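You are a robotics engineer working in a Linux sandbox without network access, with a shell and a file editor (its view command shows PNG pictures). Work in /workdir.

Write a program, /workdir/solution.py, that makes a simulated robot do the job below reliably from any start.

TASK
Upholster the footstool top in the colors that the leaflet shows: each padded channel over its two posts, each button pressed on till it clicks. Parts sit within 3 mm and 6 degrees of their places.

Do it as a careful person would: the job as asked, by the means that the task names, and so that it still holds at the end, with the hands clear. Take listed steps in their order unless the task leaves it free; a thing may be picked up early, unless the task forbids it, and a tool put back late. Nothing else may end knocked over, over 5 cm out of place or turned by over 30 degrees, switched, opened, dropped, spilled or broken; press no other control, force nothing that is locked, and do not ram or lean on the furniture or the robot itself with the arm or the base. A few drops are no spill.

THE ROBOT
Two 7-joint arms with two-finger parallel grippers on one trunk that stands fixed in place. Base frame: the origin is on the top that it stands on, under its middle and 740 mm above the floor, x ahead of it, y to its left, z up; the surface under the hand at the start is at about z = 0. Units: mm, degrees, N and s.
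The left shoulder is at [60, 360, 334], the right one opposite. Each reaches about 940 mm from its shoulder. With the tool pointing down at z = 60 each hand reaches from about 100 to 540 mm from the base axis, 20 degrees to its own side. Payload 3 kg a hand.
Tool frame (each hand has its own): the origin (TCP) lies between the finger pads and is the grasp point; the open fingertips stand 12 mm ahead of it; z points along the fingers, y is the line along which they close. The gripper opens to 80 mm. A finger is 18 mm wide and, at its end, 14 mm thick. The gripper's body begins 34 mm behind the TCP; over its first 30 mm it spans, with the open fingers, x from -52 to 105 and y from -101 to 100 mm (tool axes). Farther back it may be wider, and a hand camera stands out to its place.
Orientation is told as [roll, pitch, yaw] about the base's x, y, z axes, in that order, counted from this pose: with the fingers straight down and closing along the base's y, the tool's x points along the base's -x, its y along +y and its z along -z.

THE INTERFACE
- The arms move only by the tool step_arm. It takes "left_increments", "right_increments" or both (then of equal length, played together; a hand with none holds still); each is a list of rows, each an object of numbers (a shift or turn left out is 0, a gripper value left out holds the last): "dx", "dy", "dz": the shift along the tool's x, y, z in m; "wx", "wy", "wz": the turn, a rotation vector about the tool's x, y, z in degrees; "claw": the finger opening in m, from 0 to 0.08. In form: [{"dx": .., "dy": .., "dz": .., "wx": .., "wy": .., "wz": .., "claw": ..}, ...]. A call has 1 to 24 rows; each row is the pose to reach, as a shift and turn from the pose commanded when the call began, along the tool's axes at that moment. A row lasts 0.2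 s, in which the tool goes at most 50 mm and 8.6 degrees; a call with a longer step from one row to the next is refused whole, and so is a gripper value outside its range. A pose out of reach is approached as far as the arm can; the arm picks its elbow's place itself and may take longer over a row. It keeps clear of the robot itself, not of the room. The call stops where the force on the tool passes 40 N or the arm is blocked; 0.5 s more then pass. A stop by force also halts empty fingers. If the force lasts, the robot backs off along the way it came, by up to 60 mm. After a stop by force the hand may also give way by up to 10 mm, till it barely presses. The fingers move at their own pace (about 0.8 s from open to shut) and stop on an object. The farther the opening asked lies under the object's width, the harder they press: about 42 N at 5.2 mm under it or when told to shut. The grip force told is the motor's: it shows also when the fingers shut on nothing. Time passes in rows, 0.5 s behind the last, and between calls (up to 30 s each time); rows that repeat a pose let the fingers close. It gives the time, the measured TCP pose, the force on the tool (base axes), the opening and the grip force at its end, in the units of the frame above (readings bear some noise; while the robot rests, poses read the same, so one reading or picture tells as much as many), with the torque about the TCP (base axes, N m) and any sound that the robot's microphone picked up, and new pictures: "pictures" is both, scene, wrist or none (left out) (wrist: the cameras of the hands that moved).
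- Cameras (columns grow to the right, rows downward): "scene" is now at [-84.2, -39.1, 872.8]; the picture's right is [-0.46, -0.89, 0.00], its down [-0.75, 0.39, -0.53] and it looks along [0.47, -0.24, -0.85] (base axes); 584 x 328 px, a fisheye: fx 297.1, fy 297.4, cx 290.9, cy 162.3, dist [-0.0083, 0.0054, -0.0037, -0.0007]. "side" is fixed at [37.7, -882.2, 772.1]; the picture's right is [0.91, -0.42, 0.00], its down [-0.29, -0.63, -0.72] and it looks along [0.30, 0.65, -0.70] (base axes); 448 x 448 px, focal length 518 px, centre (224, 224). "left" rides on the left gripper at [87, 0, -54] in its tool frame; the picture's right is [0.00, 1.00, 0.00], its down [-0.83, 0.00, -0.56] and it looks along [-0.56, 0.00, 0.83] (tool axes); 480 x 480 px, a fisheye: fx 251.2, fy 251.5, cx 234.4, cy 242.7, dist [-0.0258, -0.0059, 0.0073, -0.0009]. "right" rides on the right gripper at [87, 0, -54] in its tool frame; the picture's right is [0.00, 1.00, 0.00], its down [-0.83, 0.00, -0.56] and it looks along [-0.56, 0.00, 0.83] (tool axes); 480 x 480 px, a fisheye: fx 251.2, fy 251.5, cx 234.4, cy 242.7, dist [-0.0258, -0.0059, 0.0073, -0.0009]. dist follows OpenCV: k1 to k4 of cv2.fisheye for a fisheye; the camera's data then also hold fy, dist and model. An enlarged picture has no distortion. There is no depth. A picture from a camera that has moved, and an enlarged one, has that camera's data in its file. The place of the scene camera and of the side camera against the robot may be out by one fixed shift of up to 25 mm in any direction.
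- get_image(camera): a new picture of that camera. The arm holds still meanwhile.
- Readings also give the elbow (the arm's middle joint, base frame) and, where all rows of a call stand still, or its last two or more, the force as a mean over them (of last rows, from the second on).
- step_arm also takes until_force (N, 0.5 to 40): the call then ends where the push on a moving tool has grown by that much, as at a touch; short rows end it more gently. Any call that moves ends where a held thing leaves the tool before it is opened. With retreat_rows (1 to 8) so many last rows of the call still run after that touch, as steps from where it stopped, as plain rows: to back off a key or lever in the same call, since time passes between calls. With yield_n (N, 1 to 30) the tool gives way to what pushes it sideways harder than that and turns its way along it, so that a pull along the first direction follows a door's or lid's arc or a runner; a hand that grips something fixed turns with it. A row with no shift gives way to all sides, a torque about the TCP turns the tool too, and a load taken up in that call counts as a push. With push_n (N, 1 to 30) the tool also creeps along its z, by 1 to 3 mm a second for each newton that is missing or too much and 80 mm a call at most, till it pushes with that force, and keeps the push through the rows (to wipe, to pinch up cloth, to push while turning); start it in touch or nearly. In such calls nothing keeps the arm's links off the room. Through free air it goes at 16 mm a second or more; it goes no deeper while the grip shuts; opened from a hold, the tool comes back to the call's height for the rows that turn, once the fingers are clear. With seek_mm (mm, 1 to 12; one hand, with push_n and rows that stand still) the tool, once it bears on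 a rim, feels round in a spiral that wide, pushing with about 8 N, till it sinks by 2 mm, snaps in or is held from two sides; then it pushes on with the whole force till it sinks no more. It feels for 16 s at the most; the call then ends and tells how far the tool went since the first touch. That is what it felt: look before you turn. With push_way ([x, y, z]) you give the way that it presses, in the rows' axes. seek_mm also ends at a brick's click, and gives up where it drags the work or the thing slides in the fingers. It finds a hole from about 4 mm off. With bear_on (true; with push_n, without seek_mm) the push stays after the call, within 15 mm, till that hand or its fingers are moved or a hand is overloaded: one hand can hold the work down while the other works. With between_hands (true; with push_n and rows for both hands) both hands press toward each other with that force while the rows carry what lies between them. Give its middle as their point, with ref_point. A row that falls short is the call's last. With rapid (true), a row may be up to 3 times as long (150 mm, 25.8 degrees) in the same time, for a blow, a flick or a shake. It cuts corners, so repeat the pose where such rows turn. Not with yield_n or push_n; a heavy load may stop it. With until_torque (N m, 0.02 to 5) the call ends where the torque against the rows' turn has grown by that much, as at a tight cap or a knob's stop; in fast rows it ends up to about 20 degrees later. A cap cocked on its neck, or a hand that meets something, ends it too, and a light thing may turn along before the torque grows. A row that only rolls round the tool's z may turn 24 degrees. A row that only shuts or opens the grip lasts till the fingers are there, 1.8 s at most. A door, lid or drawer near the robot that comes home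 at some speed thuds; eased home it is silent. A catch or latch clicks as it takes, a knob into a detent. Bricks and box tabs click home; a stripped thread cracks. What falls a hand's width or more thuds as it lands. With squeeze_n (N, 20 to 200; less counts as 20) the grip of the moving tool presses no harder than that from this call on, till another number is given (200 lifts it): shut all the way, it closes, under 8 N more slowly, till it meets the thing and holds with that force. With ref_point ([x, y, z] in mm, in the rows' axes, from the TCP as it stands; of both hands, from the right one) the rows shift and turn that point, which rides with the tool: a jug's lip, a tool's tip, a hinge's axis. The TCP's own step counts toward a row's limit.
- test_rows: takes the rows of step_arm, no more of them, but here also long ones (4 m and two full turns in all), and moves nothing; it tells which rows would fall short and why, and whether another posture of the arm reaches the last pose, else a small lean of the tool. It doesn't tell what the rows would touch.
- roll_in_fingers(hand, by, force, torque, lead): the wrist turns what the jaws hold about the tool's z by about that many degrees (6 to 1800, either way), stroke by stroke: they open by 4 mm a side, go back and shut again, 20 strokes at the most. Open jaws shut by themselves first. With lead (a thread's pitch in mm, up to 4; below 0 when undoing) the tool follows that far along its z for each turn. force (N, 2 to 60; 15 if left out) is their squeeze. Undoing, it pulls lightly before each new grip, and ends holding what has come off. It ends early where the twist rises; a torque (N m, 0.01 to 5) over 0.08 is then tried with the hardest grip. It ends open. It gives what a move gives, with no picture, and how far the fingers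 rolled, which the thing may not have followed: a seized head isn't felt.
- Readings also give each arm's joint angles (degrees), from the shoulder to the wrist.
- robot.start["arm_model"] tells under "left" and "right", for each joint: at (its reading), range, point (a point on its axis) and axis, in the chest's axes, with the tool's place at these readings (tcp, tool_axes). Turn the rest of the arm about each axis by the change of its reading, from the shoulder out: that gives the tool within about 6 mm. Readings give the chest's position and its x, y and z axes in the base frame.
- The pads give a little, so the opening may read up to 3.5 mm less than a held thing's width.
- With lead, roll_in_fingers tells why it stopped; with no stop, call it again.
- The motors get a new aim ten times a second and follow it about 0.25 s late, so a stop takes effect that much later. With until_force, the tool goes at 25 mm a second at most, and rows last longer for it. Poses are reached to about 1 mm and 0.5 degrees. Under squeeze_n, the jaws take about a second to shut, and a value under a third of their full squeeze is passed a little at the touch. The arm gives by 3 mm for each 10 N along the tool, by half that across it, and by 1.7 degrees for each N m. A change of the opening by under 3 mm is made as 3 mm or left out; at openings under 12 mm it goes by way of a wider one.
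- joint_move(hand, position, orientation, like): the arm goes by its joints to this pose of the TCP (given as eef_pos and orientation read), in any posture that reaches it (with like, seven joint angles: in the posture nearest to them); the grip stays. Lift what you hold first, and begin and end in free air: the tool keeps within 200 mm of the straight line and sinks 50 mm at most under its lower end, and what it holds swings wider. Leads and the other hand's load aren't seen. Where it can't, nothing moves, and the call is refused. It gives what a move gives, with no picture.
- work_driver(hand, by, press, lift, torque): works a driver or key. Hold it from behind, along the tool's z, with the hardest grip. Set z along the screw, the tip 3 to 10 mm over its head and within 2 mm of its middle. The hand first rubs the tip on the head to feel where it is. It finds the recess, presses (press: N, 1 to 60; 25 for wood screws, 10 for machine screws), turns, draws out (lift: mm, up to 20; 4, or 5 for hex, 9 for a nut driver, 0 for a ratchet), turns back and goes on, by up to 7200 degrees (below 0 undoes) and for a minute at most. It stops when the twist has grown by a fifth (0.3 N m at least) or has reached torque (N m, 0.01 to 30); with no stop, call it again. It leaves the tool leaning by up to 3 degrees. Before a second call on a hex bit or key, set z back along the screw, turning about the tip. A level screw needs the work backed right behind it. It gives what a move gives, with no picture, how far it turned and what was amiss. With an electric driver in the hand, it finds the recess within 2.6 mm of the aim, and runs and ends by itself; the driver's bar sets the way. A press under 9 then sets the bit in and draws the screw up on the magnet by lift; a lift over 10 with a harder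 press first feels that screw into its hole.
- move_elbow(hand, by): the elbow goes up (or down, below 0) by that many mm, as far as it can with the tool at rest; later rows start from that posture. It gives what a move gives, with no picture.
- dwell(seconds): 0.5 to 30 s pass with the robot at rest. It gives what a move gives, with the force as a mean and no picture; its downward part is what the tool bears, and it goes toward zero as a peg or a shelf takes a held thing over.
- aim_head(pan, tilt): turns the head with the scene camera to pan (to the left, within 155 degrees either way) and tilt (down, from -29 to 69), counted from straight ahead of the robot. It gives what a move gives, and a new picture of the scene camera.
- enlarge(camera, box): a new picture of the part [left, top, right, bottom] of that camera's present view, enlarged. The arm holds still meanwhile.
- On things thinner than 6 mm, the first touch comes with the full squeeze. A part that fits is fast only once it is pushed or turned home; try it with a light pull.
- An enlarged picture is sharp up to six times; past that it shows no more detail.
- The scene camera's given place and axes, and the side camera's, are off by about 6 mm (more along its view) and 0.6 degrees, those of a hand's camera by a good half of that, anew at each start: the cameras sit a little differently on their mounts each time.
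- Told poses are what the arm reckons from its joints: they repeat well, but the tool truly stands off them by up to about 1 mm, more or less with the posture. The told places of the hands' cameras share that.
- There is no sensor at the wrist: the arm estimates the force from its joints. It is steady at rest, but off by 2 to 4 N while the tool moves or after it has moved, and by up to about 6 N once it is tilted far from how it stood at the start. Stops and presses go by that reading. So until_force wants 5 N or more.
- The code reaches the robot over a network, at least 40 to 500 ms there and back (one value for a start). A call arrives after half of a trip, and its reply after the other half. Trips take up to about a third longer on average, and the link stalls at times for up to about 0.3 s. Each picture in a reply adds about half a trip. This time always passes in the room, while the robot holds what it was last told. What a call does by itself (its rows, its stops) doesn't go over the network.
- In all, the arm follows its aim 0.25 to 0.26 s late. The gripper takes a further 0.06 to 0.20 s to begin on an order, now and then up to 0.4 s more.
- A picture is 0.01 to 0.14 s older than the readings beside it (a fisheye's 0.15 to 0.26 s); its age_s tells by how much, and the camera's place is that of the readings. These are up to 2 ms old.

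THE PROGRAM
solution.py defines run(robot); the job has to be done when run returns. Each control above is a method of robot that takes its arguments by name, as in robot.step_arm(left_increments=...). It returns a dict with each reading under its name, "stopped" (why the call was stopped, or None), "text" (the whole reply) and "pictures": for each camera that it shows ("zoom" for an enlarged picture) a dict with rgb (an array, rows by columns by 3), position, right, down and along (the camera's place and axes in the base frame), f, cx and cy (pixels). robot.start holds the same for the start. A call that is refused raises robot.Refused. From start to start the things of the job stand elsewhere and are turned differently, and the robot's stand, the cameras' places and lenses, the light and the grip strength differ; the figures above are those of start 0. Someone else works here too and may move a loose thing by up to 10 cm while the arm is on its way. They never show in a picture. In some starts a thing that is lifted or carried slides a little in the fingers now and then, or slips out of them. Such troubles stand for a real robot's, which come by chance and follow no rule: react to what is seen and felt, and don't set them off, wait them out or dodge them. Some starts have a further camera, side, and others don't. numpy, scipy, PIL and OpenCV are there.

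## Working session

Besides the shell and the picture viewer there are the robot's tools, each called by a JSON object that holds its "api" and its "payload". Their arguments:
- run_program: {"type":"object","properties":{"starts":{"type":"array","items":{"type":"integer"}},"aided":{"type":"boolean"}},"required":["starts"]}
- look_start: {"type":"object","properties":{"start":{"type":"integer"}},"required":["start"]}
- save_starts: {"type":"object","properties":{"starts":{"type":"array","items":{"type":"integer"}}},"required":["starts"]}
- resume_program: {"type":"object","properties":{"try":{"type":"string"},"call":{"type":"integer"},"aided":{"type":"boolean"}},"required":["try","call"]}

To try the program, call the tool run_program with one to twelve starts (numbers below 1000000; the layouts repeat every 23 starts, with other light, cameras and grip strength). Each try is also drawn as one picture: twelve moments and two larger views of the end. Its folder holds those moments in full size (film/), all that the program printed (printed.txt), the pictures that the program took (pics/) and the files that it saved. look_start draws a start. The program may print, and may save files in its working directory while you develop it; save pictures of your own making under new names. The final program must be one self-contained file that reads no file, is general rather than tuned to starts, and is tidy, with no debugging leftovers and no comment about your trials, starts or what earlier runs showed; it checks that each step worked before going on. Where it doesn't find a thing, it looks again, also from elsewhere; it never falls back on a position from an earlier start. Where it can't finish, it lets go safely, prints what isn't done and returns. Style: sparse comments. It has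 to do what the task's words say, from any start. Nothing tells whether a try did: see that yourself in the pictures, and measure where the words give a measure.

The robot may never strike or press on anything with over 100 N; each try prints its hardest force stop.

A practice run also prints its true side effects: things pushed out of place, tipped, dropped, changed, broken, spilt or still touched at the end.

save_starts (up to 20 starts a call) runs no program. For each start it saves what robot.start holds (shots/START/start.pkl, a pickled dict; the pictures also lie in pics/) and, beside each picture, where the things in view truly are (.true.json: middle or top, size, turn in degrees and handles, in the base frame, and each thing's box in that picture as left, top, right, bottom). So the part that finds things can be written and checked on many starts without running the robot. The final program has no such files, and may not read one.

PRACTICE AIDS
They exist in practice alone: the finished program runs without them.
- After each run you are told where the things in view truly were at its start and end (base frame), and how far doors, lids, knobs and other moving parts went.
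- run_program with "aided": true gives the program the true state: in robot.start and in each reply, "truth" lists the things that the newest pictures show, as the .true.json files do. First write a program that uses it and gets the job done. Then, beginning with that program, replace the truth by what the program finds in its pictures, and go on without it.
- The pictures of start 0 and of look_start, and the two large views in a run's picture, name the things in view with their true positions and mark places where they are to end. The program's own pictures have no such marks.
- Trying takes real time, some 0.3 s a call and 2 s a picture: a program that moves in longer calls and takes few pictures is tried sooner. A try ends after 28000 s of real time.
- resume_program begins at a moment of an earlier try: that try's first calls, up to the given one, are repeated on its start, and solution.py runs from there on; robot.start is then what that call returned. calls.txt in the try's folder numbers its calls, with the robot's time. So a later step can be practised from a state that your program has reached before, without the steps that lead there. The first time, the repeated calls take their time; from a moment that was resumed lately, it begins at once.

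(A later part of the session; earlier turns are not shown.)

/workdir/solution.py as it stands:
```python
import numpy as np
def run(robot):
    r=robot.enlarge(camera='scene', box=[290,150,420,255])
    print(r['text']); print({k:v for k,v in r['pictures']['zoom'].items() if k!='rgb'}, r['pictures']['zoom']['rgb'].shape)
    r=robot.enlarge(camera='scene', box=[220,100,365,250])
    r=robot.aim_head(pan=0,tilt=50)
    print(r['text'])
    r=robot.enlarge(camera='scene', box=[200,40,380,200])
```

{"api": "run_program", "payload": {"starts": [8], "aided": true}}

```text
start 8: the program ran to its end; ended at 2 s after 4 calls; force stops 0; side effects: none; picture: runs/003_start8/film.png
truly, at the start (base frame, mm): footstool board middle [254.0, -208.0, 25.0], turned -130.0 degrees; padded channel middle [99.0, -74.0, 16.0], turned 128.0 degrees; padded channel middle [147.0, 135.0, 16.0], turned -46.0 degrees; padded channel middle [462.0, -420.0, 16.0], turned -119.0 degrees; padded channel middle [440.0, -249.0, 16.0], turned -45.0 degrees; covered button middle [260.0, 307.0, 7.0], turned -58.0 degrees; covered button middle [23.0, 183.0, 7.0], turned -179.0 degrees; covered button middle [96.0, 179.0, 7.0], turned -92.0 degrees; covered button middle [373.0, -67.0, 7.0], turned 134.0 degrees; covered button middle [561.0, -283.0, 7.0], turned -52.0 degrees; covered button middle [642.0, -222.0, 7.0], turned -115.0 degrees; covered button middle [656.0, -412.0, 7.0], turned -104.0 degrees; covered button middle [678.0, -350.0, 7.0], turned -15.0 degrees; leaflet middle [490.0, 33.0, 133.0], turned -42.0 degrees; wiring chart middle [644.0, 220.0, 195.0], turned 135.0 degrees
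truly, at the end (base frame, mm): footstool board middle [254.0, -208.0, 25.0], turned -130.0 degrees; padded channel middle [99.0, -74.0, 16.0], turned 128.0 degrees; padded channel middle [147.0, 135.0, 16.0], turned -46.0 degrees; padded channel middle [462.0, -420.0, 16.0], turned -119.0 degrees; padded channel middle [440.0, -249.0, 16.0], turned -45.0 degrees; covered button middle [260.0, 307.0, 7.0], turned -58.0 degrees; covered button middle [23.0, 183.0, 7.0], turned -179.0 degrees; covered button middle [96.0, 179.0, 7.0], turned -92.0 degrees; covered button middle [373.0, -67.0, 7.0], turned 134.0 degrees; covered button middle [561.0, -283.0, 7.0], turned -52.0 degrees; covered button middle [642.0, -222.0, 7.0], turned -115.0 degrees; covered button middle [656.0, -412.0, 7.0], turned -104.0 degrees; covered button middle [678.0, -350.0, 7.0], turned -15.0 degrees; leaflet middle [490.0, 33.0, 133.0], turned -42.0 degrees; wiring chart middle [644.0, 220.0, 195.0], turned 135.0 degrees
4.05 times; it has an f, cx and cy of its own
{'position': array([-63.7,   9.3, 885.4]), 'right': array([ 0.0962, -0.9954,  0.    ]), 'down': array([-0.7631, -0.0737, -0.642 ]), 'along': array([ 0.6391,  0.0617, -0.7667]), 'f': 1202.6, 'cx': 3.6, 'cy': 110.2, 'age_s': 0.187} (584, 584, 3)
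time: 1.4
left_eef_pos: [555.9, -66.7, 293.3]
left_orientation: [0.0, 0.0, 0.0]
left_contact_force: [0.0, 0.1, 0.0]
left_torque: [0.0, 0.0, 0.0]
left_gripper_width: 79.9
left_grasp_force: 0.1
left_joint angles: [37.9, 20.3, 3.2, 96.9, -1.3, 62.9, 41.5]
left_elbow: [205.0, 242.2, 601.9]
right_eef_pos: [402.8, -435.4, 275.2]
right_orientation: [0.0, 0.0, 0.0]
right_contact_force: [0.0, 0.1, -0.1]
right_torque: [-0.02, 0.01, 0.0]
right_gripper_width: 79.9
right_grasp_force: 0.0
right_joint angles: [-12.9, -31.2, 0.5, 158.2, 0.3, 53.1, -12.6]
right_elbow: [-31.2, -337.9, 647.1]
chest position: [0.3, 0.0, 334.0]
chest axes: [[1.0, 0.0, 0.0], [0.0, 1.0, 0.0], [0.0, 0.0, 1.0]]
head pan, tilt: [-0.1, 50.1]
```

```bash
cd /workdir; ls -R runs/003_start8; cat runs/003_start8/calls.txt
```

```text
runs/003_start8:
calls.txt
film
film.png
pics
printed.txt
solution.py

runs/003_start8/film:
00_0s.png
01_0s.png
02_0s.png
03_1s.png
04_1s.png
05_1s.png
06_1s.png
07_1s.png
08_1s.png
09_2s.png
10_2s.png
11_2s.png

runs/003_start8/pics:
000_left.json
000_left.png
000_right.json
000_right.png
000_scene.json
000_scene.png
000_side.json
000_side.png
001_zoom.json
001_zoom.png
002_zoom.json
002_zoom.png
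003_scene.json
003_scene.png
004_zoom.json
004_zoom.png
1 0.1 s enlarge
2 0.2 s enlarge
3 1.4 s aim_head
4 1.6 s enlarge
```

View /workdir/runs/003_start8/film.png

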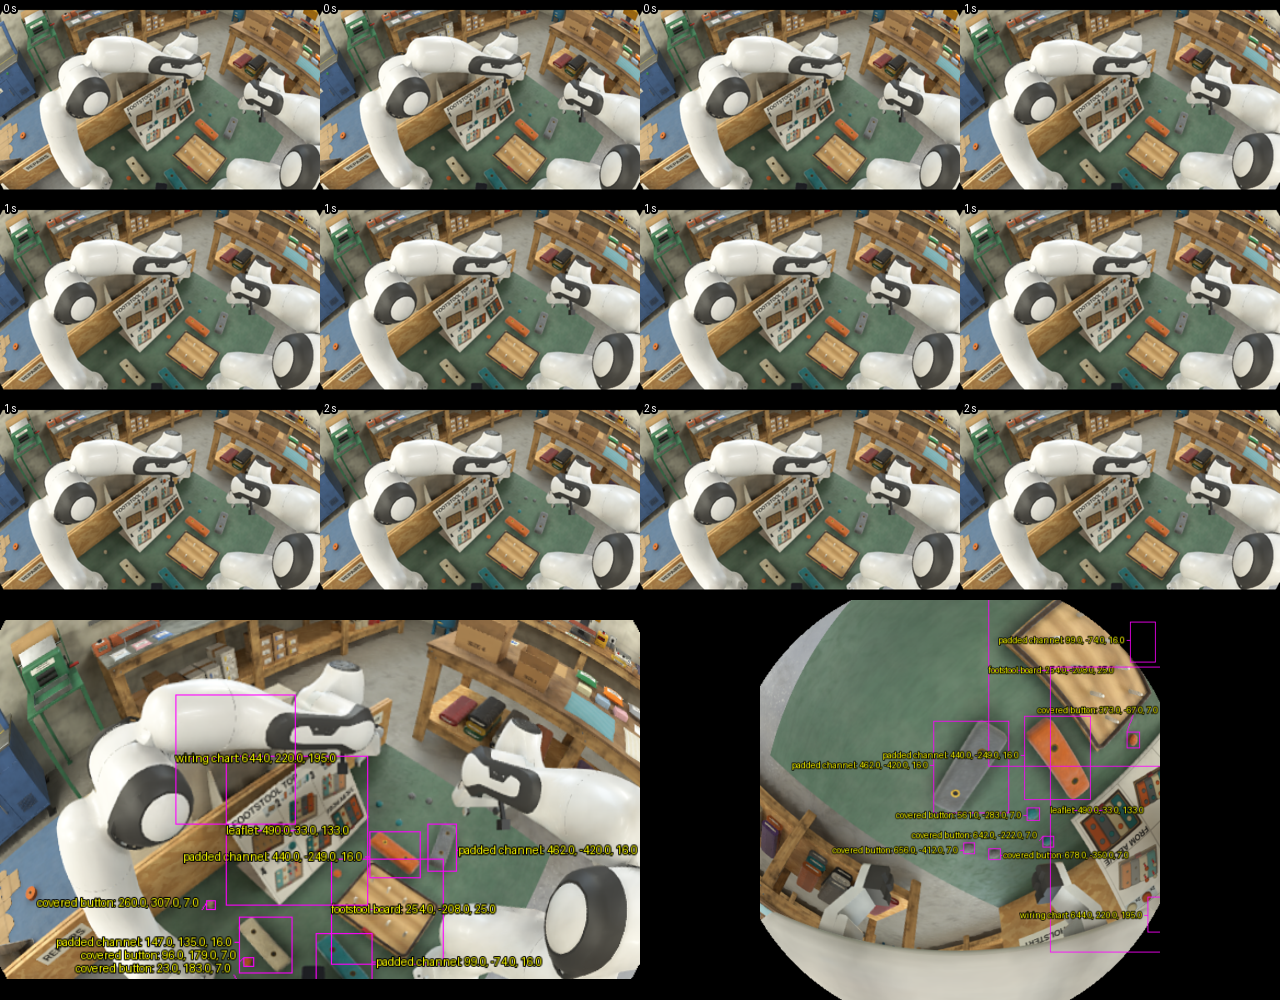

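View /workdir/runs/003_start8/pics/002_zoom.png

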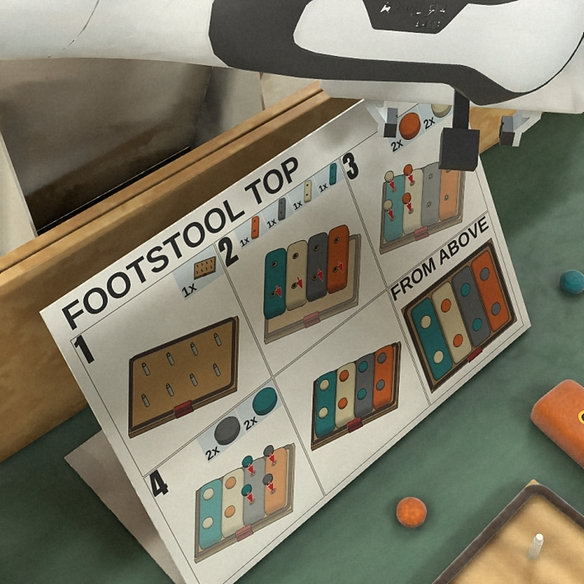

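View /workdir/runs/003_start8/pics/001_zoom.png

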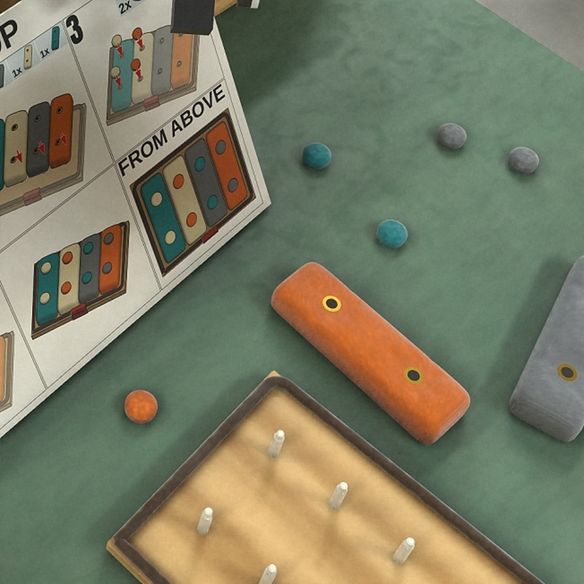

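```bash
cd /workdir; mkdir -p dev; cat > dev/base0.py <<'E'
import math, pickle, time
import numpy as np, cv2
from scipy.spatial.transform import Rotation as Rot
DOWN=np.diag([-1.,1.,-1.])
def rz(d): return Rot.from_euler('z',d,degrees=True).as_matrix()
def tool(yaw): return rz(yaw)@DOWN
LOG=[]
class Bot:
    def __init__(s,robot):
        s.r=robot; s.st=dict(robot.start)
    def call(s,name,**kw):
        r=getattr(s.r,name)(**kw)
        s.st.update({k:v for k,v in r.items()})
        return r
    def pose(s,h):
        return np.array(s.st[h+'_eef_pos']), Rot.from_euler('xyz',s.st[h+'_orientation'],degrees=True).as_matrix()@DOWN
    def rows(s,h,way,step=45,turn=8,claw=None,hold=0):
        p0,R0=s.pose(h); p,R=p0,R0; out=[]
        for q,Q in way:
            q=np.array(q,float)
            if np.isscalar(Q): Q=tool(Q)
            w=Rot.from_matrix(R.T@Q).as_rotvec()
            n=max(1,int(math.ceil(max(np.linalg.norm(q-p)/step,np.degrees(np.linalg.norm(w))/turn))))
            for i in range(1,n+1):
                out.append((p+(q-p)*i/n,R@Rot.from_rotvec(w*i/n).as_matrix()))
            p,R=q,Q
        out+= [out[-1]]*hold
        return out
    def go(s,h,way,step=45,turn=8,claw=None,hold=0,**kw):
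        P=s.rows(h,way,step,turn,claw,hold)
        for k in range(0,len(P),20):
            p0,R0=s.pose(h); rows=[]
            for p,R in P[k:k+20]:
                d=R0.T@(p-p0)/1000; w=Rot.from_matrix(R0.T@R).as_rotvec(degrees=True)
                row=dict(dx=d[0],dy=d[1],dz=d[2],wx=w[0],wy=w[1],wz=w[2])
                if claw is not None: row['claw']=claw/1000
                rows.append({a:float(b) for a,b in row.items()})
            r=s.call('step_arm',**{h+'_increments':rows},**kw)
            if r['stopped']: print('STOP',r['stopped']); break
        print(h,'->',np.round(P[-1][0],1),s.st[h+'_eef_pos'],s.st[h+'_orientation'],s.st[h+'_contact_force'],s.st[h+'_gripper_width'],s.st[h+'_joint angles'],s.st['time'])
        return r
    def shot(s,cam,box=None,tag=''):
        r=s.call('enlarge',camera=cam,box=box) if box else s.call('get_image',camera=cam)
        p=r['pictures']['zoom' if box else cam]
        LOG.append(dict(cam=cam,box=box,tag=tag,pic=p,st={k:v for k,v in s.st.items() if k not in('pictures',)}))
        return p
def dump(): pickle.dump(LOG,open('log.pkl','wb'))
E
cat dev/base0.py > solution.py; cat >> solution.py <<'E'
def run(robot):
    b=Bot(robot)
    p,_=b.pose('left'); b.go('left',[((p[0],p[1],380),0),((350,450,380),0)])
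    p,_=b.pose('right'); b.go('right',[((p[0],p[1],330),0),((330,-300,300),0)])
    for pos,yaw in [((320,-26,200),0),((320,-26,120),0),((274,30,120),90),((274,30,200),90),((240,0,150),150),((300,-60,150),-40)]:
        b.go('right',[(pos,yaw)],hold=2)
        b.shot('right')
        b.shot('right',[120,120,360,360])
    b.go('right',[((300,-200,200),0),((310,-350,90),-69)],hold=2)
    b.shot('right'); b.shot('right',[120,120,360,360])
    b.go('right',[((438,-348,90),0)],hold=2)
    b.shot('right'); b.shot('right',[120,120,360,360])
    r=b.go('right',[((438,-348,30),0)],hold=2)
    print(r['text'])
    b.shot('right'); b.shot('right',[174,290,294,410])
    r=b.call('test_rows',right_increments=[dict(dx=-.6)]); print(r)
    dump()
E
```

```text
(no output)
```

{"api": "run_program", "payload": {"starts": [20], "aided": true}}

```text
start 20: the program ran to its end; ended at 35 s after 31 calls; force stops 0; side effects: none; picture: runs/004_start20/film.png
truly, at the start (base frame, mm): footstool board middle [274.0, -26.0, 25.0], turned -2.0 degrees; padded channel middle [481.0, 404.0, 16.0], turned -118.0 degrees; padded channel middle [423.0, 202.0, 16.0], turned -177.0 degrees; padded channel middle [527.0, -407.0, 16.0], turned 6.0 degrees; padded channel middle [289.0, -340.0, 16.0], turned 21.0 degrees; covered button middle [542.0, 261.0, 7.0], turned -89.0 degrees; covered button middle [361.0, 123.0, 7.0], turned 12.0 degrees; covered button middle [342.0, 446.0, 7.0], turned 126.0 degrees; covered button middle [341.0, 239.0, 7.0], turned 80.0 degrees; covered button middle [433.0, -246.0, 7.0], turned 77.0 degrees; covered button middle [446.0, -98.0, 7.0], turned -38.0 degrees; covered button middle [438.0, -348.0, 7.0], turned 45.0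 degrees; covered button middle [286.0, -169.0, 7.0], turned 53.0 degrees; leaflet middle [616.0, -2.0, 133.0], turned -89.0 degrees; wiring chart middle [861.0, 0.0, 195.0], turned 90.0 degrees
truly, at the end (base frame, mm): footstool board middle [274.0, -26.0, 25.0], turned -2.0 degrees; padded channel middle [481.0, 404.0, 16.0], turned -118.0 degrees; padded channel middle [423.0, 202.0, 16.0], turned -177.0 degrees; padded channel middle [527.0, -407.0, 16.0], turned 6.0 degrees; padded channel middle [289.0, -340.0, 16.0], turned 21.0 degrees; covered button middle [542.0, 261.0, 7.0], turned -89.0 degrees; covered button middle [361.0, 123.0, 7.0], turned 12.0 degrees; covered button middle [342.0, 446.0, 7.0], turned 126.0 degrees; covered button middle [341.0, 239.0, 7.0], turned 80.0 degrees; covered button middle [433.0, -246.0, 7.0], turned 77.0 degrees; covered button middle [446.0, -98.0, 7.0], turned -38.0 degrees; covered button middle [438.0, -348.0, 7.0], turned 45.0 degrees; covered button middle [286.0, -169.0, 7.0], turned 53.0 degrees; leaflet middle [616.0, -2.0, 133.0], turned -89.0 degrees
0.0, 0.0]
chest position: [0.1, 0.3, 334.0]
chest axes: [[1.0, 0.0, 0.0], [0.0, 1.0, 0.0], [0.0, 0.0, 1.0]]
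head pan, tilt: [-6.3, 60.6]
{'stopped': None, 'text': 'right hand would fall short: row 1 (row 1: joint 2, 7 at its end (1 is at the shoulder); short by 597.0 mm and 0.0 degrees; another posture of the arm reaches the last pose)', 'right hand would fall short': 'row 1 (row 1: joint 2, 7 at its end (1 is at the shoulder); short by 597.0 mm and 0.0 degrees; another posture of the arm reaches the last pose)', 'truth': [{'name': 'footstool board', 'centre': [274.0, -26.0, 25.0], 'size': [257.0, 201.0, 50.0], 'yaw': -2.0, 'tilt': 0, 'foot_top_z': [0.0, 50.0]}, {'name': 'padded channel', 'centre': [481.0, 404.0, 16.0], 'size': [54.0, 170.0, 32.0], 'yaw': -118.0, 'tilt': 0, 'foot_top_z': [0.0, 32.0]}, {'name': 'padded channel', 'centre': [423.0, 202.0, 16.0], 'size': [54.0, 170.0, 32.0], 'yaw': -177.0, 'tilt': 0, 'foot_top_z': [0.0, 32.0]}, {'name': 'padded channel', 'centre': [527.0, -407.0, 16.0], 'size': [54.0, 170.0, 32.0], 'yaw': 6.0, 'tilt': 0, 'foot_top_z': [0.0, 32.0]}, {'name': 'padded channel', 'centre': [289.0, -340.0, 16.0], 'size': [54.0, 170.0, 32.0], 'yaw': 21.0, 'tilt': 0, 'foot_top_z': [0.0, 32.0]}, {'name': 'covered button', 'centre': [542.0, 261.0, 7.0], 'size': [26.0, 26.0, 14.0], 'yaw': -89.0, 'tilt': 0, 'foot_top_z': [0.0, 14.0]}, {'name': 'covered button', 'centre': [361.0, 123.0, 7.0], 'size': [26.0, 26.0, 14.0], 'yaw': 12.0, 'tilt': 0, 'foot_top_z': [0.0, 14.0]}, {'name': 'covered button', 'centre': [342.0, 446.0, 7.0], 'size': [26.0, 26.0, 14.0], 'yaw': 126.0, 'tilt': 0, 'foot_top_z': [0.0, 14.0]}, {'name': 'covered button', 'centre': [341.0, 239.0, 7.0], 'size': [26.0, 26.0, 14.0], 'yaw': 80.0, 'tilt': 0, 'foot_top_z': [0.0, 14.0]}, {'name': 'covered button', 'centre': [433.0, -246.0, 7.0], 'size': [26.0, 26.0, 14.0], 'yaw': 77.0, 'tilt': 0, 'foot_top_z':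 [0.0, 14.0]}, {'name': 'covered button', 'centre': [446.0, -98.0, 7.0], 'size': [26.0, 26.0, 14.0], 'yaw': -38.0, 'tilt': 0, 'foot_top_z': [0.0, 14.0]}, {'name': 'covered button', 'centre': [438.0, -348.0, 7.0], 'size': [26.0, 26.0, 14.0], 'yaw': 45.0, 'tilt': 0, 'foot_top_z': [0.0, 14.0]}, {'name': 'covered button', 'centre': [286.0, -169.0, 7.0], 'size': [26.0, 26.0, 14.0], 'yaw': 53.0, 'tilt': 0, 'foot_top_z': [0.0, 14.0]}, {'name': 'leaflet', 'centre': [616.0, -2.0, 133.0], 'size': [420.0, 193.0, 265.0], 'yaw': -89.0, 'tilt': 0, 'foot_top_z': [0.0, 265.0]}], 'pictures': {}}
```

```bash
cd /workdir; ls runs/004_start20 runs/004_start20/pics | head -70; head -c 3500 runs/004_start20/printed.txt; python3 - <<'E'
import cv2,glob,numpy as np
f=sorted(glob.glob('/workdir/runs/004_start20/pics/0*.png'))[4:]
ims=[cv2.imread(x) for x in f]
print([i.shape for i in ims])
cv2.imwrite('/workdir/v/a.png',np.vstack([np.hstack(ims[0:4]),np.hstack(ims[4:8]),np.hstack(ims[8:12])]))
cv2.imwrite('/workdir/v/b.png',np.vstack([np.hstack(ims[12::2]),np.hstack(ims[13::2])]))
E
```

```text
runs/004_start20:
calls.txt
film
film.png
log.pkl
pics
printed.txt
solution.py

runs/004_start20/pics:
000_left.json
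000_left.png
000_right.json
000_right.png
000_scene.json
000_scene.png
000_side.json
000_side.png
005_right.json
005_right.png
006_zoom.json
006_zoom.png
008_right.json
008_right.png
010_zoom.json
010_zoom.png
012_right.json
012_right.png
013_zoom.json
013_zoom.png
016_right.json
016_right.png
017_zoom.json
017_zoom.png
019_right.json
019_right.png
020_zoom.json
020_zoom.png
024_right.json
024_right.png
025_zoom.json
025_zoom.png
027_right.json
027_right.png
028_zoom.json
028_zoom.png
030_right.json
030_right.png
031_zoom.json
031_zoom.png
034_right.json
034_right.png
035_zoom.json
035_zoom.png
left -> [350. 450. 380.] [350.8, 449.8, 380.2] [0.1, 0.0, -0.1] [1.2, 2.1, -0.4] 80.0 [8.9, -50.7, -20.6, 152.0, -16.3, 77.4, -1.0] 4.4
right -> [ 330. -300.  300.] [329.6, -300.4, 299.2] [-0.1, -0.1, 0.0] [0.1, -0.6, 0.4] 80.0 [-0.3, -52.2, 12.8, 166.3, 11.0, 65.5, 3.0] 6.9
right -> [320. -26. 200.] [319.5, -25.2, 201.8] [0.0, 0.0, 0.1] [-0.6, 0.1, 1.7] 80.0 [4.1, -13.3, 49.6, 150.2, 16.0, 39.6, 40.5] 9.4
right -> [320. -26. 120.] [319.8, -26.0, 119.6] [0.0, 0.0, 0.1] [-0.9, 0.1, 0.8] 80.0 [-1.6, 6.4, 51.5, 151.9, -12.2, 24.6, 60.8] 11.7
right -> [274.  30. 120.] [275.1, 29.9, 119.5] [0.0, 0.0, 89.9] [-0.9, -2.1, 1.1] 80.0 [-6.5, 16.5, 63.1, 146.6, -31.1, 29.5, -6.5] 15.9
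right -> [274.  30. 200.] [273.7, 30.3, 200.5] [0.0, 0.0, 89.8] [-0.4, -1.2, 0.1] 80.0 [-47.0, 16.6, 106.7, 145.7, -24.4, 41.9, -10.8] 18.5
right -> [240.   0. 150.] [240.0, -0.5, 149.9] [-0.3, -0.2, 150.1] [-1.3, 0.9, 1.5] 80.0 [-38.7, 25.0, 95.4, 153.2, -43.4, 37.3, -56.0] 21.9
right -> [300. -60. 150.] [297.3, -58.0, 150.6] [0.0, -0.2, -46.8] [-0.7, 0.1, 0.7] 80.0 [-46.8, 91.8, 94.1, 151.4, -87.3, 93.7, -208.6] 28.8
right -> [ 310. -350.   90.] [296.7, -58.4, 150.5] [0.1, -0.3, -46.8] [-0.6, -0.5, -0.3] 80.0 [-46.3, 98.7, 94.6, 151.6, -90.4, 100.0, -208.4] 30.4
right -> [ 438. -348.   90.] [296.8, -59.5, 150.7] [0.0, -0.3, -46.8] [-0.6, -0.2, -0.1] 80.0 [-46.5, 98.6, 94.6, 151.7, -90.3, 100.0, -208.5] 32.0
right -> [ 438. -348.   30.] [296.9, -59.5, 150.7] [0.0, -0.3, -46.8] [-0.5, -0.2, -0.2] 80.0 [-46.5, 98.6, 94.6, 151.7, -90.3, 100.1, -208.5] 33.6
time: 33.6
left_eef_pos: [350.7, 449.8, 380.2]
left_orientation: [0.0, 0.0, -0.1]
left_contact_force: [1.6, 0.8, 1.2]
left_torque: [-0.11, 0.17, -0.1]
left_gripper_width: 80.0
left_grasp_force: 0.0
left_joint angles: [8.8, -50.7, -20.6, 152.0, -16.3, 77.4, -1.0]
left_elbow: [-128.9, 419.0, 594.1]
right_eef_pos: [296.9, -59.5, 150.7]
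right_orientation: [0.0, -0.3, -46.8]
right_contact_force: [-0.5, -0.2, -0.2]
right_torque: [0.04, -0.07, 0.15]
right_gripper_width: 80.0
right_grasp_force: 0.1
right_joint angles: [-46.5, 98.6, 94.6, 151.7, -90.3, 100.1, -208.5]
right_elbow: [335.0, -530.9, 293.0]
right hand out of reach, approached as far as the arm can: row 1 (row 1: joint 2, 7 at its end (1 is at the shoulder); short by 42.0 mm and 6.0 degrees)
right joints allow a turn about the tool's z of: [320.0, 0.0]
chest position: [0.1, 0.3, 334.0]
chest axes: [[1.0, 0.0, 0.0], [0.0, 1.0, 0.0], [0.0, 0.0, 1.0]]
head pan, tilt: [-6.3, 60.6]
{'stopped': None, 'text': 'right hand would fall short: row 1 (row 1: joint 2, 7 at its end (1 is at the shoulder); short by 597.0 mm and 0.0 degrees; another posture of the arm reaches the last pose)', 'right hand would fall short': 'row 1 (row 1: joint 2, 7 at its end (1 is at the shoulder); short by 597.0 mm and 0.0 degrees; another posture of the arm reaches the last pose)', 'truth': [{'name': 'footstool board', 'centre': [274.0, -26.0, 25.0], 'size': [257.0, 201.0, 50.0], 'yaw': -2.0, 'tilt': 0, 'foot_top_z': [0.0, 50.0]}, {'name': 'padded channel', 'centre': [481.0, 404.0, 16.0], 'size': [54.0, 170.0, 32.0], 'yaw': -118.0, 'tilt': 0, 'foot_top_z': [0.0, 32.0]}, {'name': 'padded channel', 'centre': [423.0, 202.0, 16.0], 'size': [54.0, 170.0, 32.0], 'yaw': -177.0, 'tilt': 0, 'foot_top_z': [0.0, 32.0]}, {'name': 'padded channel', 'centre': [527.0, -407.0, 16.0], 'size': [54.0, 170.0, 32.0], 'yaw': 6.0, 'tilt': 0, 'foot_top_z': [0.0, 32.0]}, {'name': 'padded channel', 'centre': [289.0, -340.[(480, 480, 3), (480, 480, 3), (480, 480, 3), (480, 480, 3), (480, 480, 3), (480, 480, 3), (480, 480, 3), (480, 480, 3), (480, 480, 3), (480, 480, 3), (480, 480, 3), (480, 480, 3), (480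, 480, 3), (480, 480, 3), (480, 480, 3), (480, 480, 3), (480, 480, 3), (480, 480, 3)]
```

View /workdir/v/a.png

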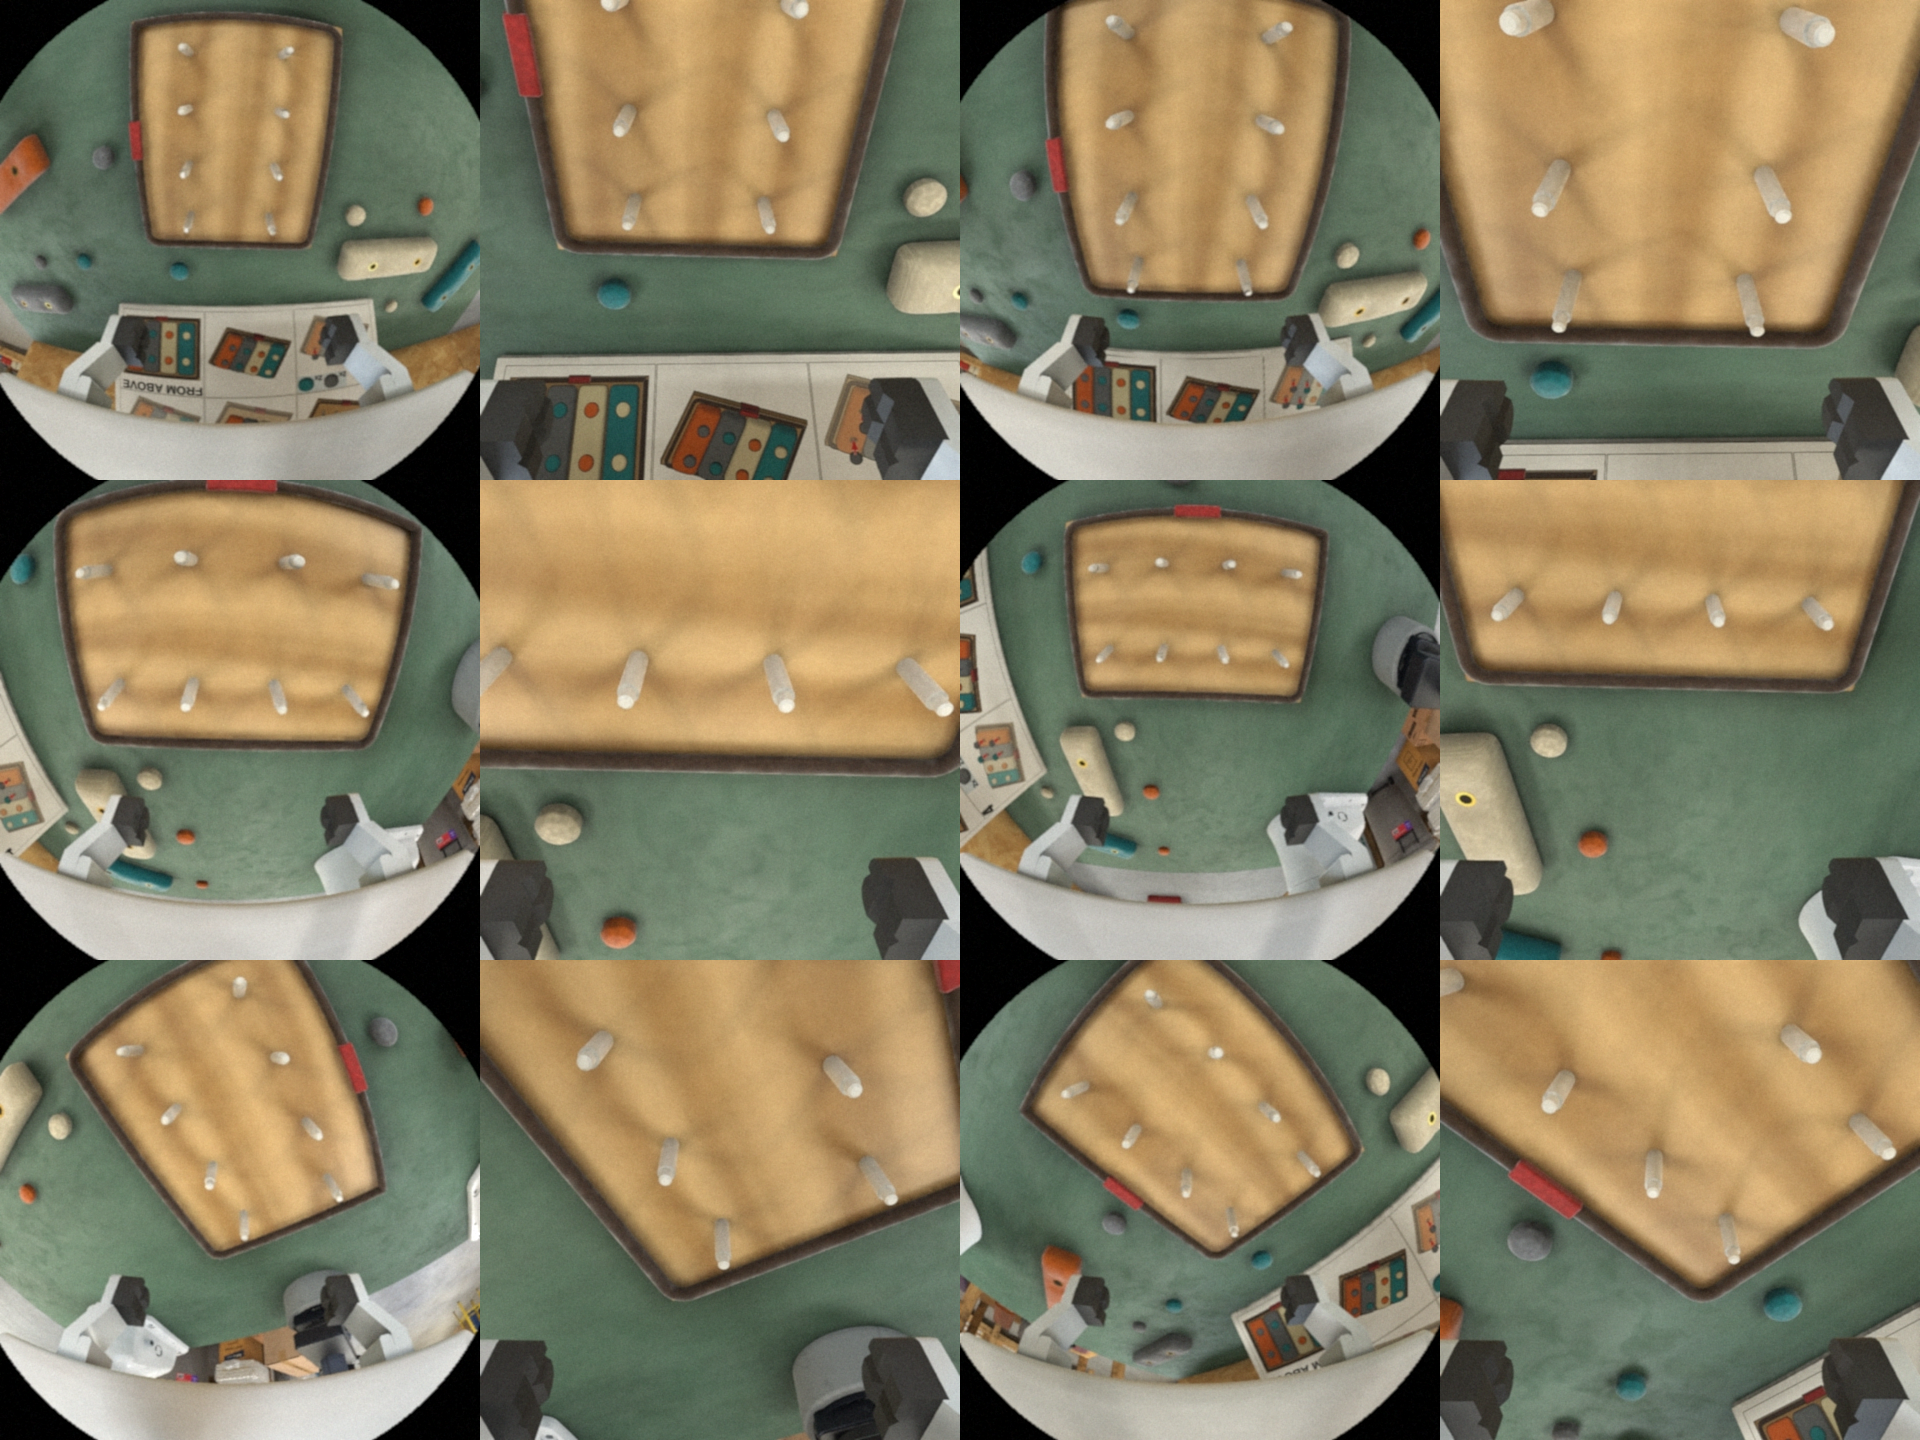

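View /workdir/v/b.png

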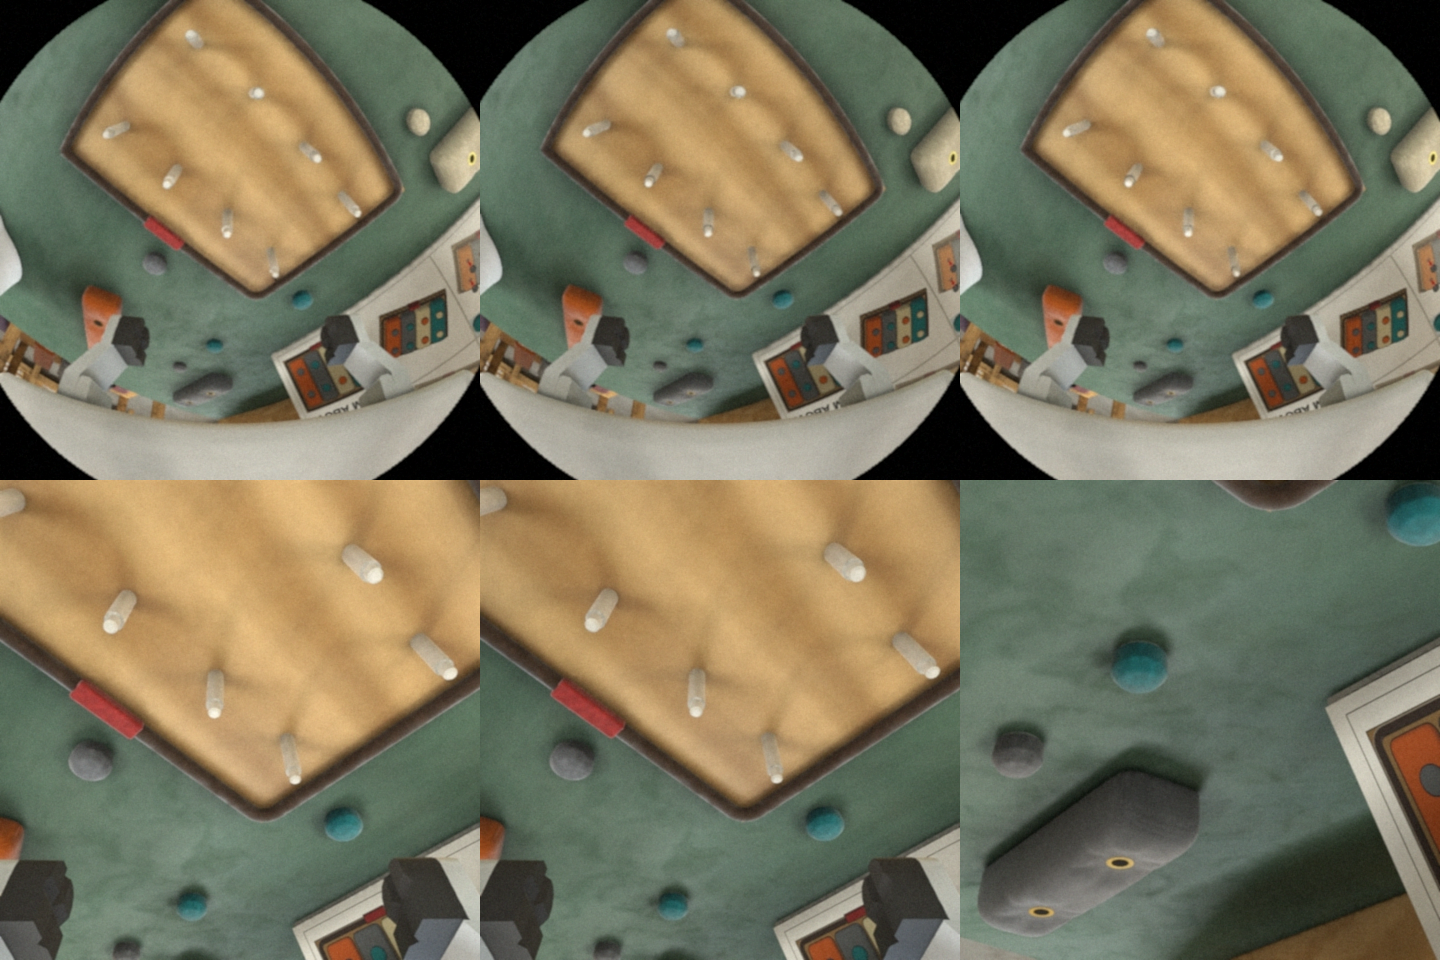

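```bash
cd /workdir; python3 - <<'E'
import pickle, json, numpy as np, cv2
ims=[]
for i in (6,7,19,18,5,22):
    s=pickle.load(open(f'shots/{i}/start.pkl','rb'))
    im=s['pictures']['side']['rgb'][:,:,::-1].copy()
    print(i,{k:v for k,v in s['pictures']['side'].items() if k!='rgb'})
    im=cv2.resize(im,(600,600),interpolation=cv2.INTER_CUBIC)
    cv2.putText(im,str(i),(10,30),0,1,(0,0,255),2)
    ims.append(im)
cv2.imwrite(f'v/a.png',np.vstack([np.hstack(ims[k:k+3]) for k in (0,3)]))
E
cat dev/base0.py > solution.py; cat >> solution.py <<'E'
def run(robot):
    b=Bot(robot)
    p,_=b.pose('left'); b.go('left',[((p[0],p[1],380),0),((350,450,380),0)])
    p,_=b.pose('right'); b.go('right',[((p[0],p[1],330),0),((400,-400,300),0)])
    b.go('right',[((310,-350,120),-69)],hold=2)
    b.shot('right'); b.shot('right',[120,120,360,360])
    b.go('right',[((289,-340,60),-69)],hold=2)
    b.shot('right'); b.shot('right',[120,120,360,360])
    b.go('right',[((438,-348,90),0)],hold=2)
    b.shot('right'); b.shot('right',[160,50,320,210])
    r=b.go('right',[((438,-348,30),0)],hold=2)
    b.shot('right'); b.shot('right',[154,210,314,370])
    b.go('right',[((438,-348,200),0),((400,-450,300),0)],hold=2)
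    T=lambda yaw,tilt: rz(yaw)@Rot.from_euler('y',-tilt,degrees=True).as_matrix()@DOWN
    b.go('left',[((300,200,300),-70),((170,170,250),T(-135,10))],hold=2)
    b.shot('left'); b.shot('side')
    b.go('left',[((170,170,400),T(-135,35))],hold=2)
    b.shot('left')
    b.go('left',[((230,60,300),T(-170,30))],hold=2)
    b.shot('left')
    b.go('left',[((230,160,300),T(-135,0)),((-20,200,300),T(-90,20))],hold=2)
    b.shot('left')
    b.call('aim_head',pan=0,tilt=69); b.shot('scene')
    b.call('aim_head',pan=90,tilt=69); b.shot('scene')
    b.call('aim_head',pan=150,tilt=69); b.shot('scene')
    dump()
E
```

```text
6 {'position': array([ -59.7, -158.9, 1030.4]), 'right': array([ 0.2814, -0.9596,  0.    ]), 'down': array([-0.8978, -0.2632, -0.3531]), 'along': array([ 0.3389,  0.0994, -0.9356]), 'f': 487.8, 'cx': 224.0, 'cy': 224.0, 'age_s': 0.06}
7 {'position': array([ -50.3, -176.1, 1023.1]), 'right': array([ 0.2531, -0.9674,  0.    ]), 'down': array([-0.9297, -0.2432, -0.2767]), 'along': array([ 0.2677,  0.07  , -0.961 ]), 'f': 495.3, 'cx': 224.0, 'cy': 224.0, 'age_s': 0.081}
19 {'position': array([  46.4, -103.3, 1166.6]), 'right': array([ 0.0757, -0.9971,  0.    ]), 'down': array([-0.9802, -0.0744, -0.1836]), 'along': array([ 0.1831,  0.0139, -0.983 ]), 'f': 470.1, 'cx': 224.0, 'cy': 224.0, 'age_s': 0.08}
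18 {'position': array([-141.3, -135.7, 1062.4]), 'right': array([ 0.0732, -0.9973,  0.    ]), 'down': array([-0.9192, -0.0675, -0.3881]), 'along': array([ 0.387 ,  0.0284, -0.9216]), 'f': 456.3, 'cx': 224.0, 'cy': 224.0, 'age_s': 0.018}
5 {'position': array([ -21.6, -105.1, 1060.6]), 'right': array([-0.0163, -0.9999,  0.    ]), 'down': array([-0.9367,  0.0152, -0.3498]), 'along': array([ 0.3497, -0.0057, -0.9368]), 'f': 404.4, 'cx': 224.0, 'cy': 224.0, 'age_s': 0.047}
22 {'position': array([ 623.2, -153.7, 1428.4]), 'right': array([-0.0998,  0.995 ,  0.    ]), 'down': array([ 0.9805,  0.0984, -0.1702]), 'along': array([-0.1693, -0.017 , -0.9854]), 'f': 565.7, 'cx': 224.0, 'cy': 224.0, 'age_s': 0.087}
```

{"api": "run_program", "payload": {"starts": [20]}}

```text
start 20: the program ran to its end; ended at 39 s after 30 calls; force stops 0; side effects: none; picture: runs/005_start20/film.png
truly, at the start (base frame, mm): footstool board middle [274.0, -26.0, 25.0], turned -2.0 degrees; padded channel middle [481.0, 404.0, 16.0], turned -118.0 degrees; padded channel middle [423.0, 202.0, 16.0], turned -177.0 degrees; padded channel middle [527.0, -407.0, 16.0], turned 6.0 degrees; padded channel middle [289.0, -340.0, 16.0], turned 21.0 degrees; covered button middle [542.0, 261.0, 7.0], turned -89.0 degrees; covered button middle [361.0, 123.0, 7.0], turned 12.0 degrees; covered button middle [342.0, 446.0, 7.0], turned 126.0 degrees; covered button middle [341.0, 239.0, 7.0], turned 80.0 degrees; covered button middle [433.0, -246.0, 7.0], turned 77.0 degrees; covered button middle [446.0, -98.0, 7.0], turned -38.0 degrees; covered button middle [438.0, -348.0, 7.0], turned 45.0 degrees; covered button middle [286.0, -169.0, 7.0], turned 53.0 degrees;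 leaflet middle [616.0, -2.0, 133.0], turned -89.0 degrees; wiring chart middle [861.0, 0.0, 195.0], turned 90.0 degrees
truly, at the end (base frame, mm): footstool board middle [274.0, -26.0, 25.0], turned -2.0 degrees; padded channel middle [481.0, 404.0, 16.0], turned -118.0 degrees; padded channel middle [423.0, 202.0, 16.0], turned -177.0 degrees; padded channel middle [527.0, -407.0, 16.0], turned 6.0 degrees; padded channel middle [289.0, -340.0, 16.0], turned 21.0 degrees; covered button middle [542.0, 261.0, 7.0], turned -89.0 degrees; covered button middle [361.0, 123.0, 7.0], turned 12.0 degrees; covered button middle [341.0, 239.0, 7.0], turned 80.0 degrees; covered button middle [433.0, -246.0, 7.0], turned 77.0 degrees; covered button middle [446.0, -98.0, 7.0], turned -38.0 degrees; covered button middle [438.0, -348.0, 7.0], turned 45.0 degrees; covered button middle [286.0, -169.0, 7.0], turned 53.0 degrees
left -> [350. 450. 380.] [349.4, 449.8, 380.1] [0.0, -0.1, -0.1] [1.5, 1.8, -0.7] 80.0 [8.2, -50.9, -20.2, 152.2, -15.9, 77.3, -1.4] 3.8
right -> [ 400. -400.  300.] [399.6, -400.0, 299.6] [-0.1, -0.2, 0.0] [-0.2, -0.8, 0.6] 80.0 [-10.6, -35.6, 3.9, 157.4, 2.6, 58.0, -8.8] 5.6
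right -> [ 310. -350.  120.] [325.5, -358.7, 151.5] [-0.1, -0.3, -57.1] [-1.0, 0.1, 2.0] 80.0 [-50.8, -61.5, 73.4, 173.9, 70.2, 63.1, 12.9] 8.1
right -> [ 289. -340.   60.] [325.6, -358.5, 151.6] [-0.1, -0.1, -56.9] [-0.8, 0.3, 2.1] 80.0 [-50.9, -61.4, 73.3, 173.9, 70.1, 63.2, 12.7] 9.8
right -> [ 438. -348.   90.] [437.7, -348.2, 90.0] [0.0, -0.1, 0.0] [-0.9, 1.2, 0.5] 80.0 [-85.2, -46.2, 100.8, 153.1, 74.9, 47.3, -48.1] 13.2
right -> [ 438. -348.   30.] [437.0, -348.1, 30.1] [0.0, -0.1, -0.1] [-0.9, -0.1, 1.5] 80.0 [-96.2, -49.6, 115.6, 149.4, 86.2, 43.5, -54.4] 15.5
right -> [ 400. -450.  300.] [401.7, -450.2, 300.1] [0.1, 0.4, -0.1] [-1.5, 0.3, 0.0] 80.0 [-72.5, -53.7, 52.4, 152.1, 41.7, 73.2, -49.5] 18.9
left -> [170. 170. 250.] [189.9, 173.2, 258.0] [-0.7, -8.9, -125.9] [1.1, 0.1, 1.1] 80.0 [102.4, -98.9, -57.8, 173.8, -53.9, 94.7, -28.2] 23.2
left -> [170. 170. 400.] [169.4, 169.2, 400.5] [-0.2, -34.9, -134.7] [0.0, 2.5, 1.9] 80.0 [97.3, -97.0, -42.9, 163.2, -19.6, 85.4, -46.1] 25.9
left -> [230.  60. 300.] [229.8, 60.4, 299.5] [-0.2, -29.8, -170.0] [-2.6, 2.5, 2.8] 80.0 [123.4, -69.2, -67.8, 147.8, -30.9, 77.8, -81.3] 28.4
left -> [-20. 200. 300.] [144.9, 172.7, 301.5] [1.7, -6.8, -119.6] [-1.5, 0.3, 0.3] 80.0 [110.8, -98.6, -41.4, 173.6, -42.3, 96.3, -13.0] 31.5
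```

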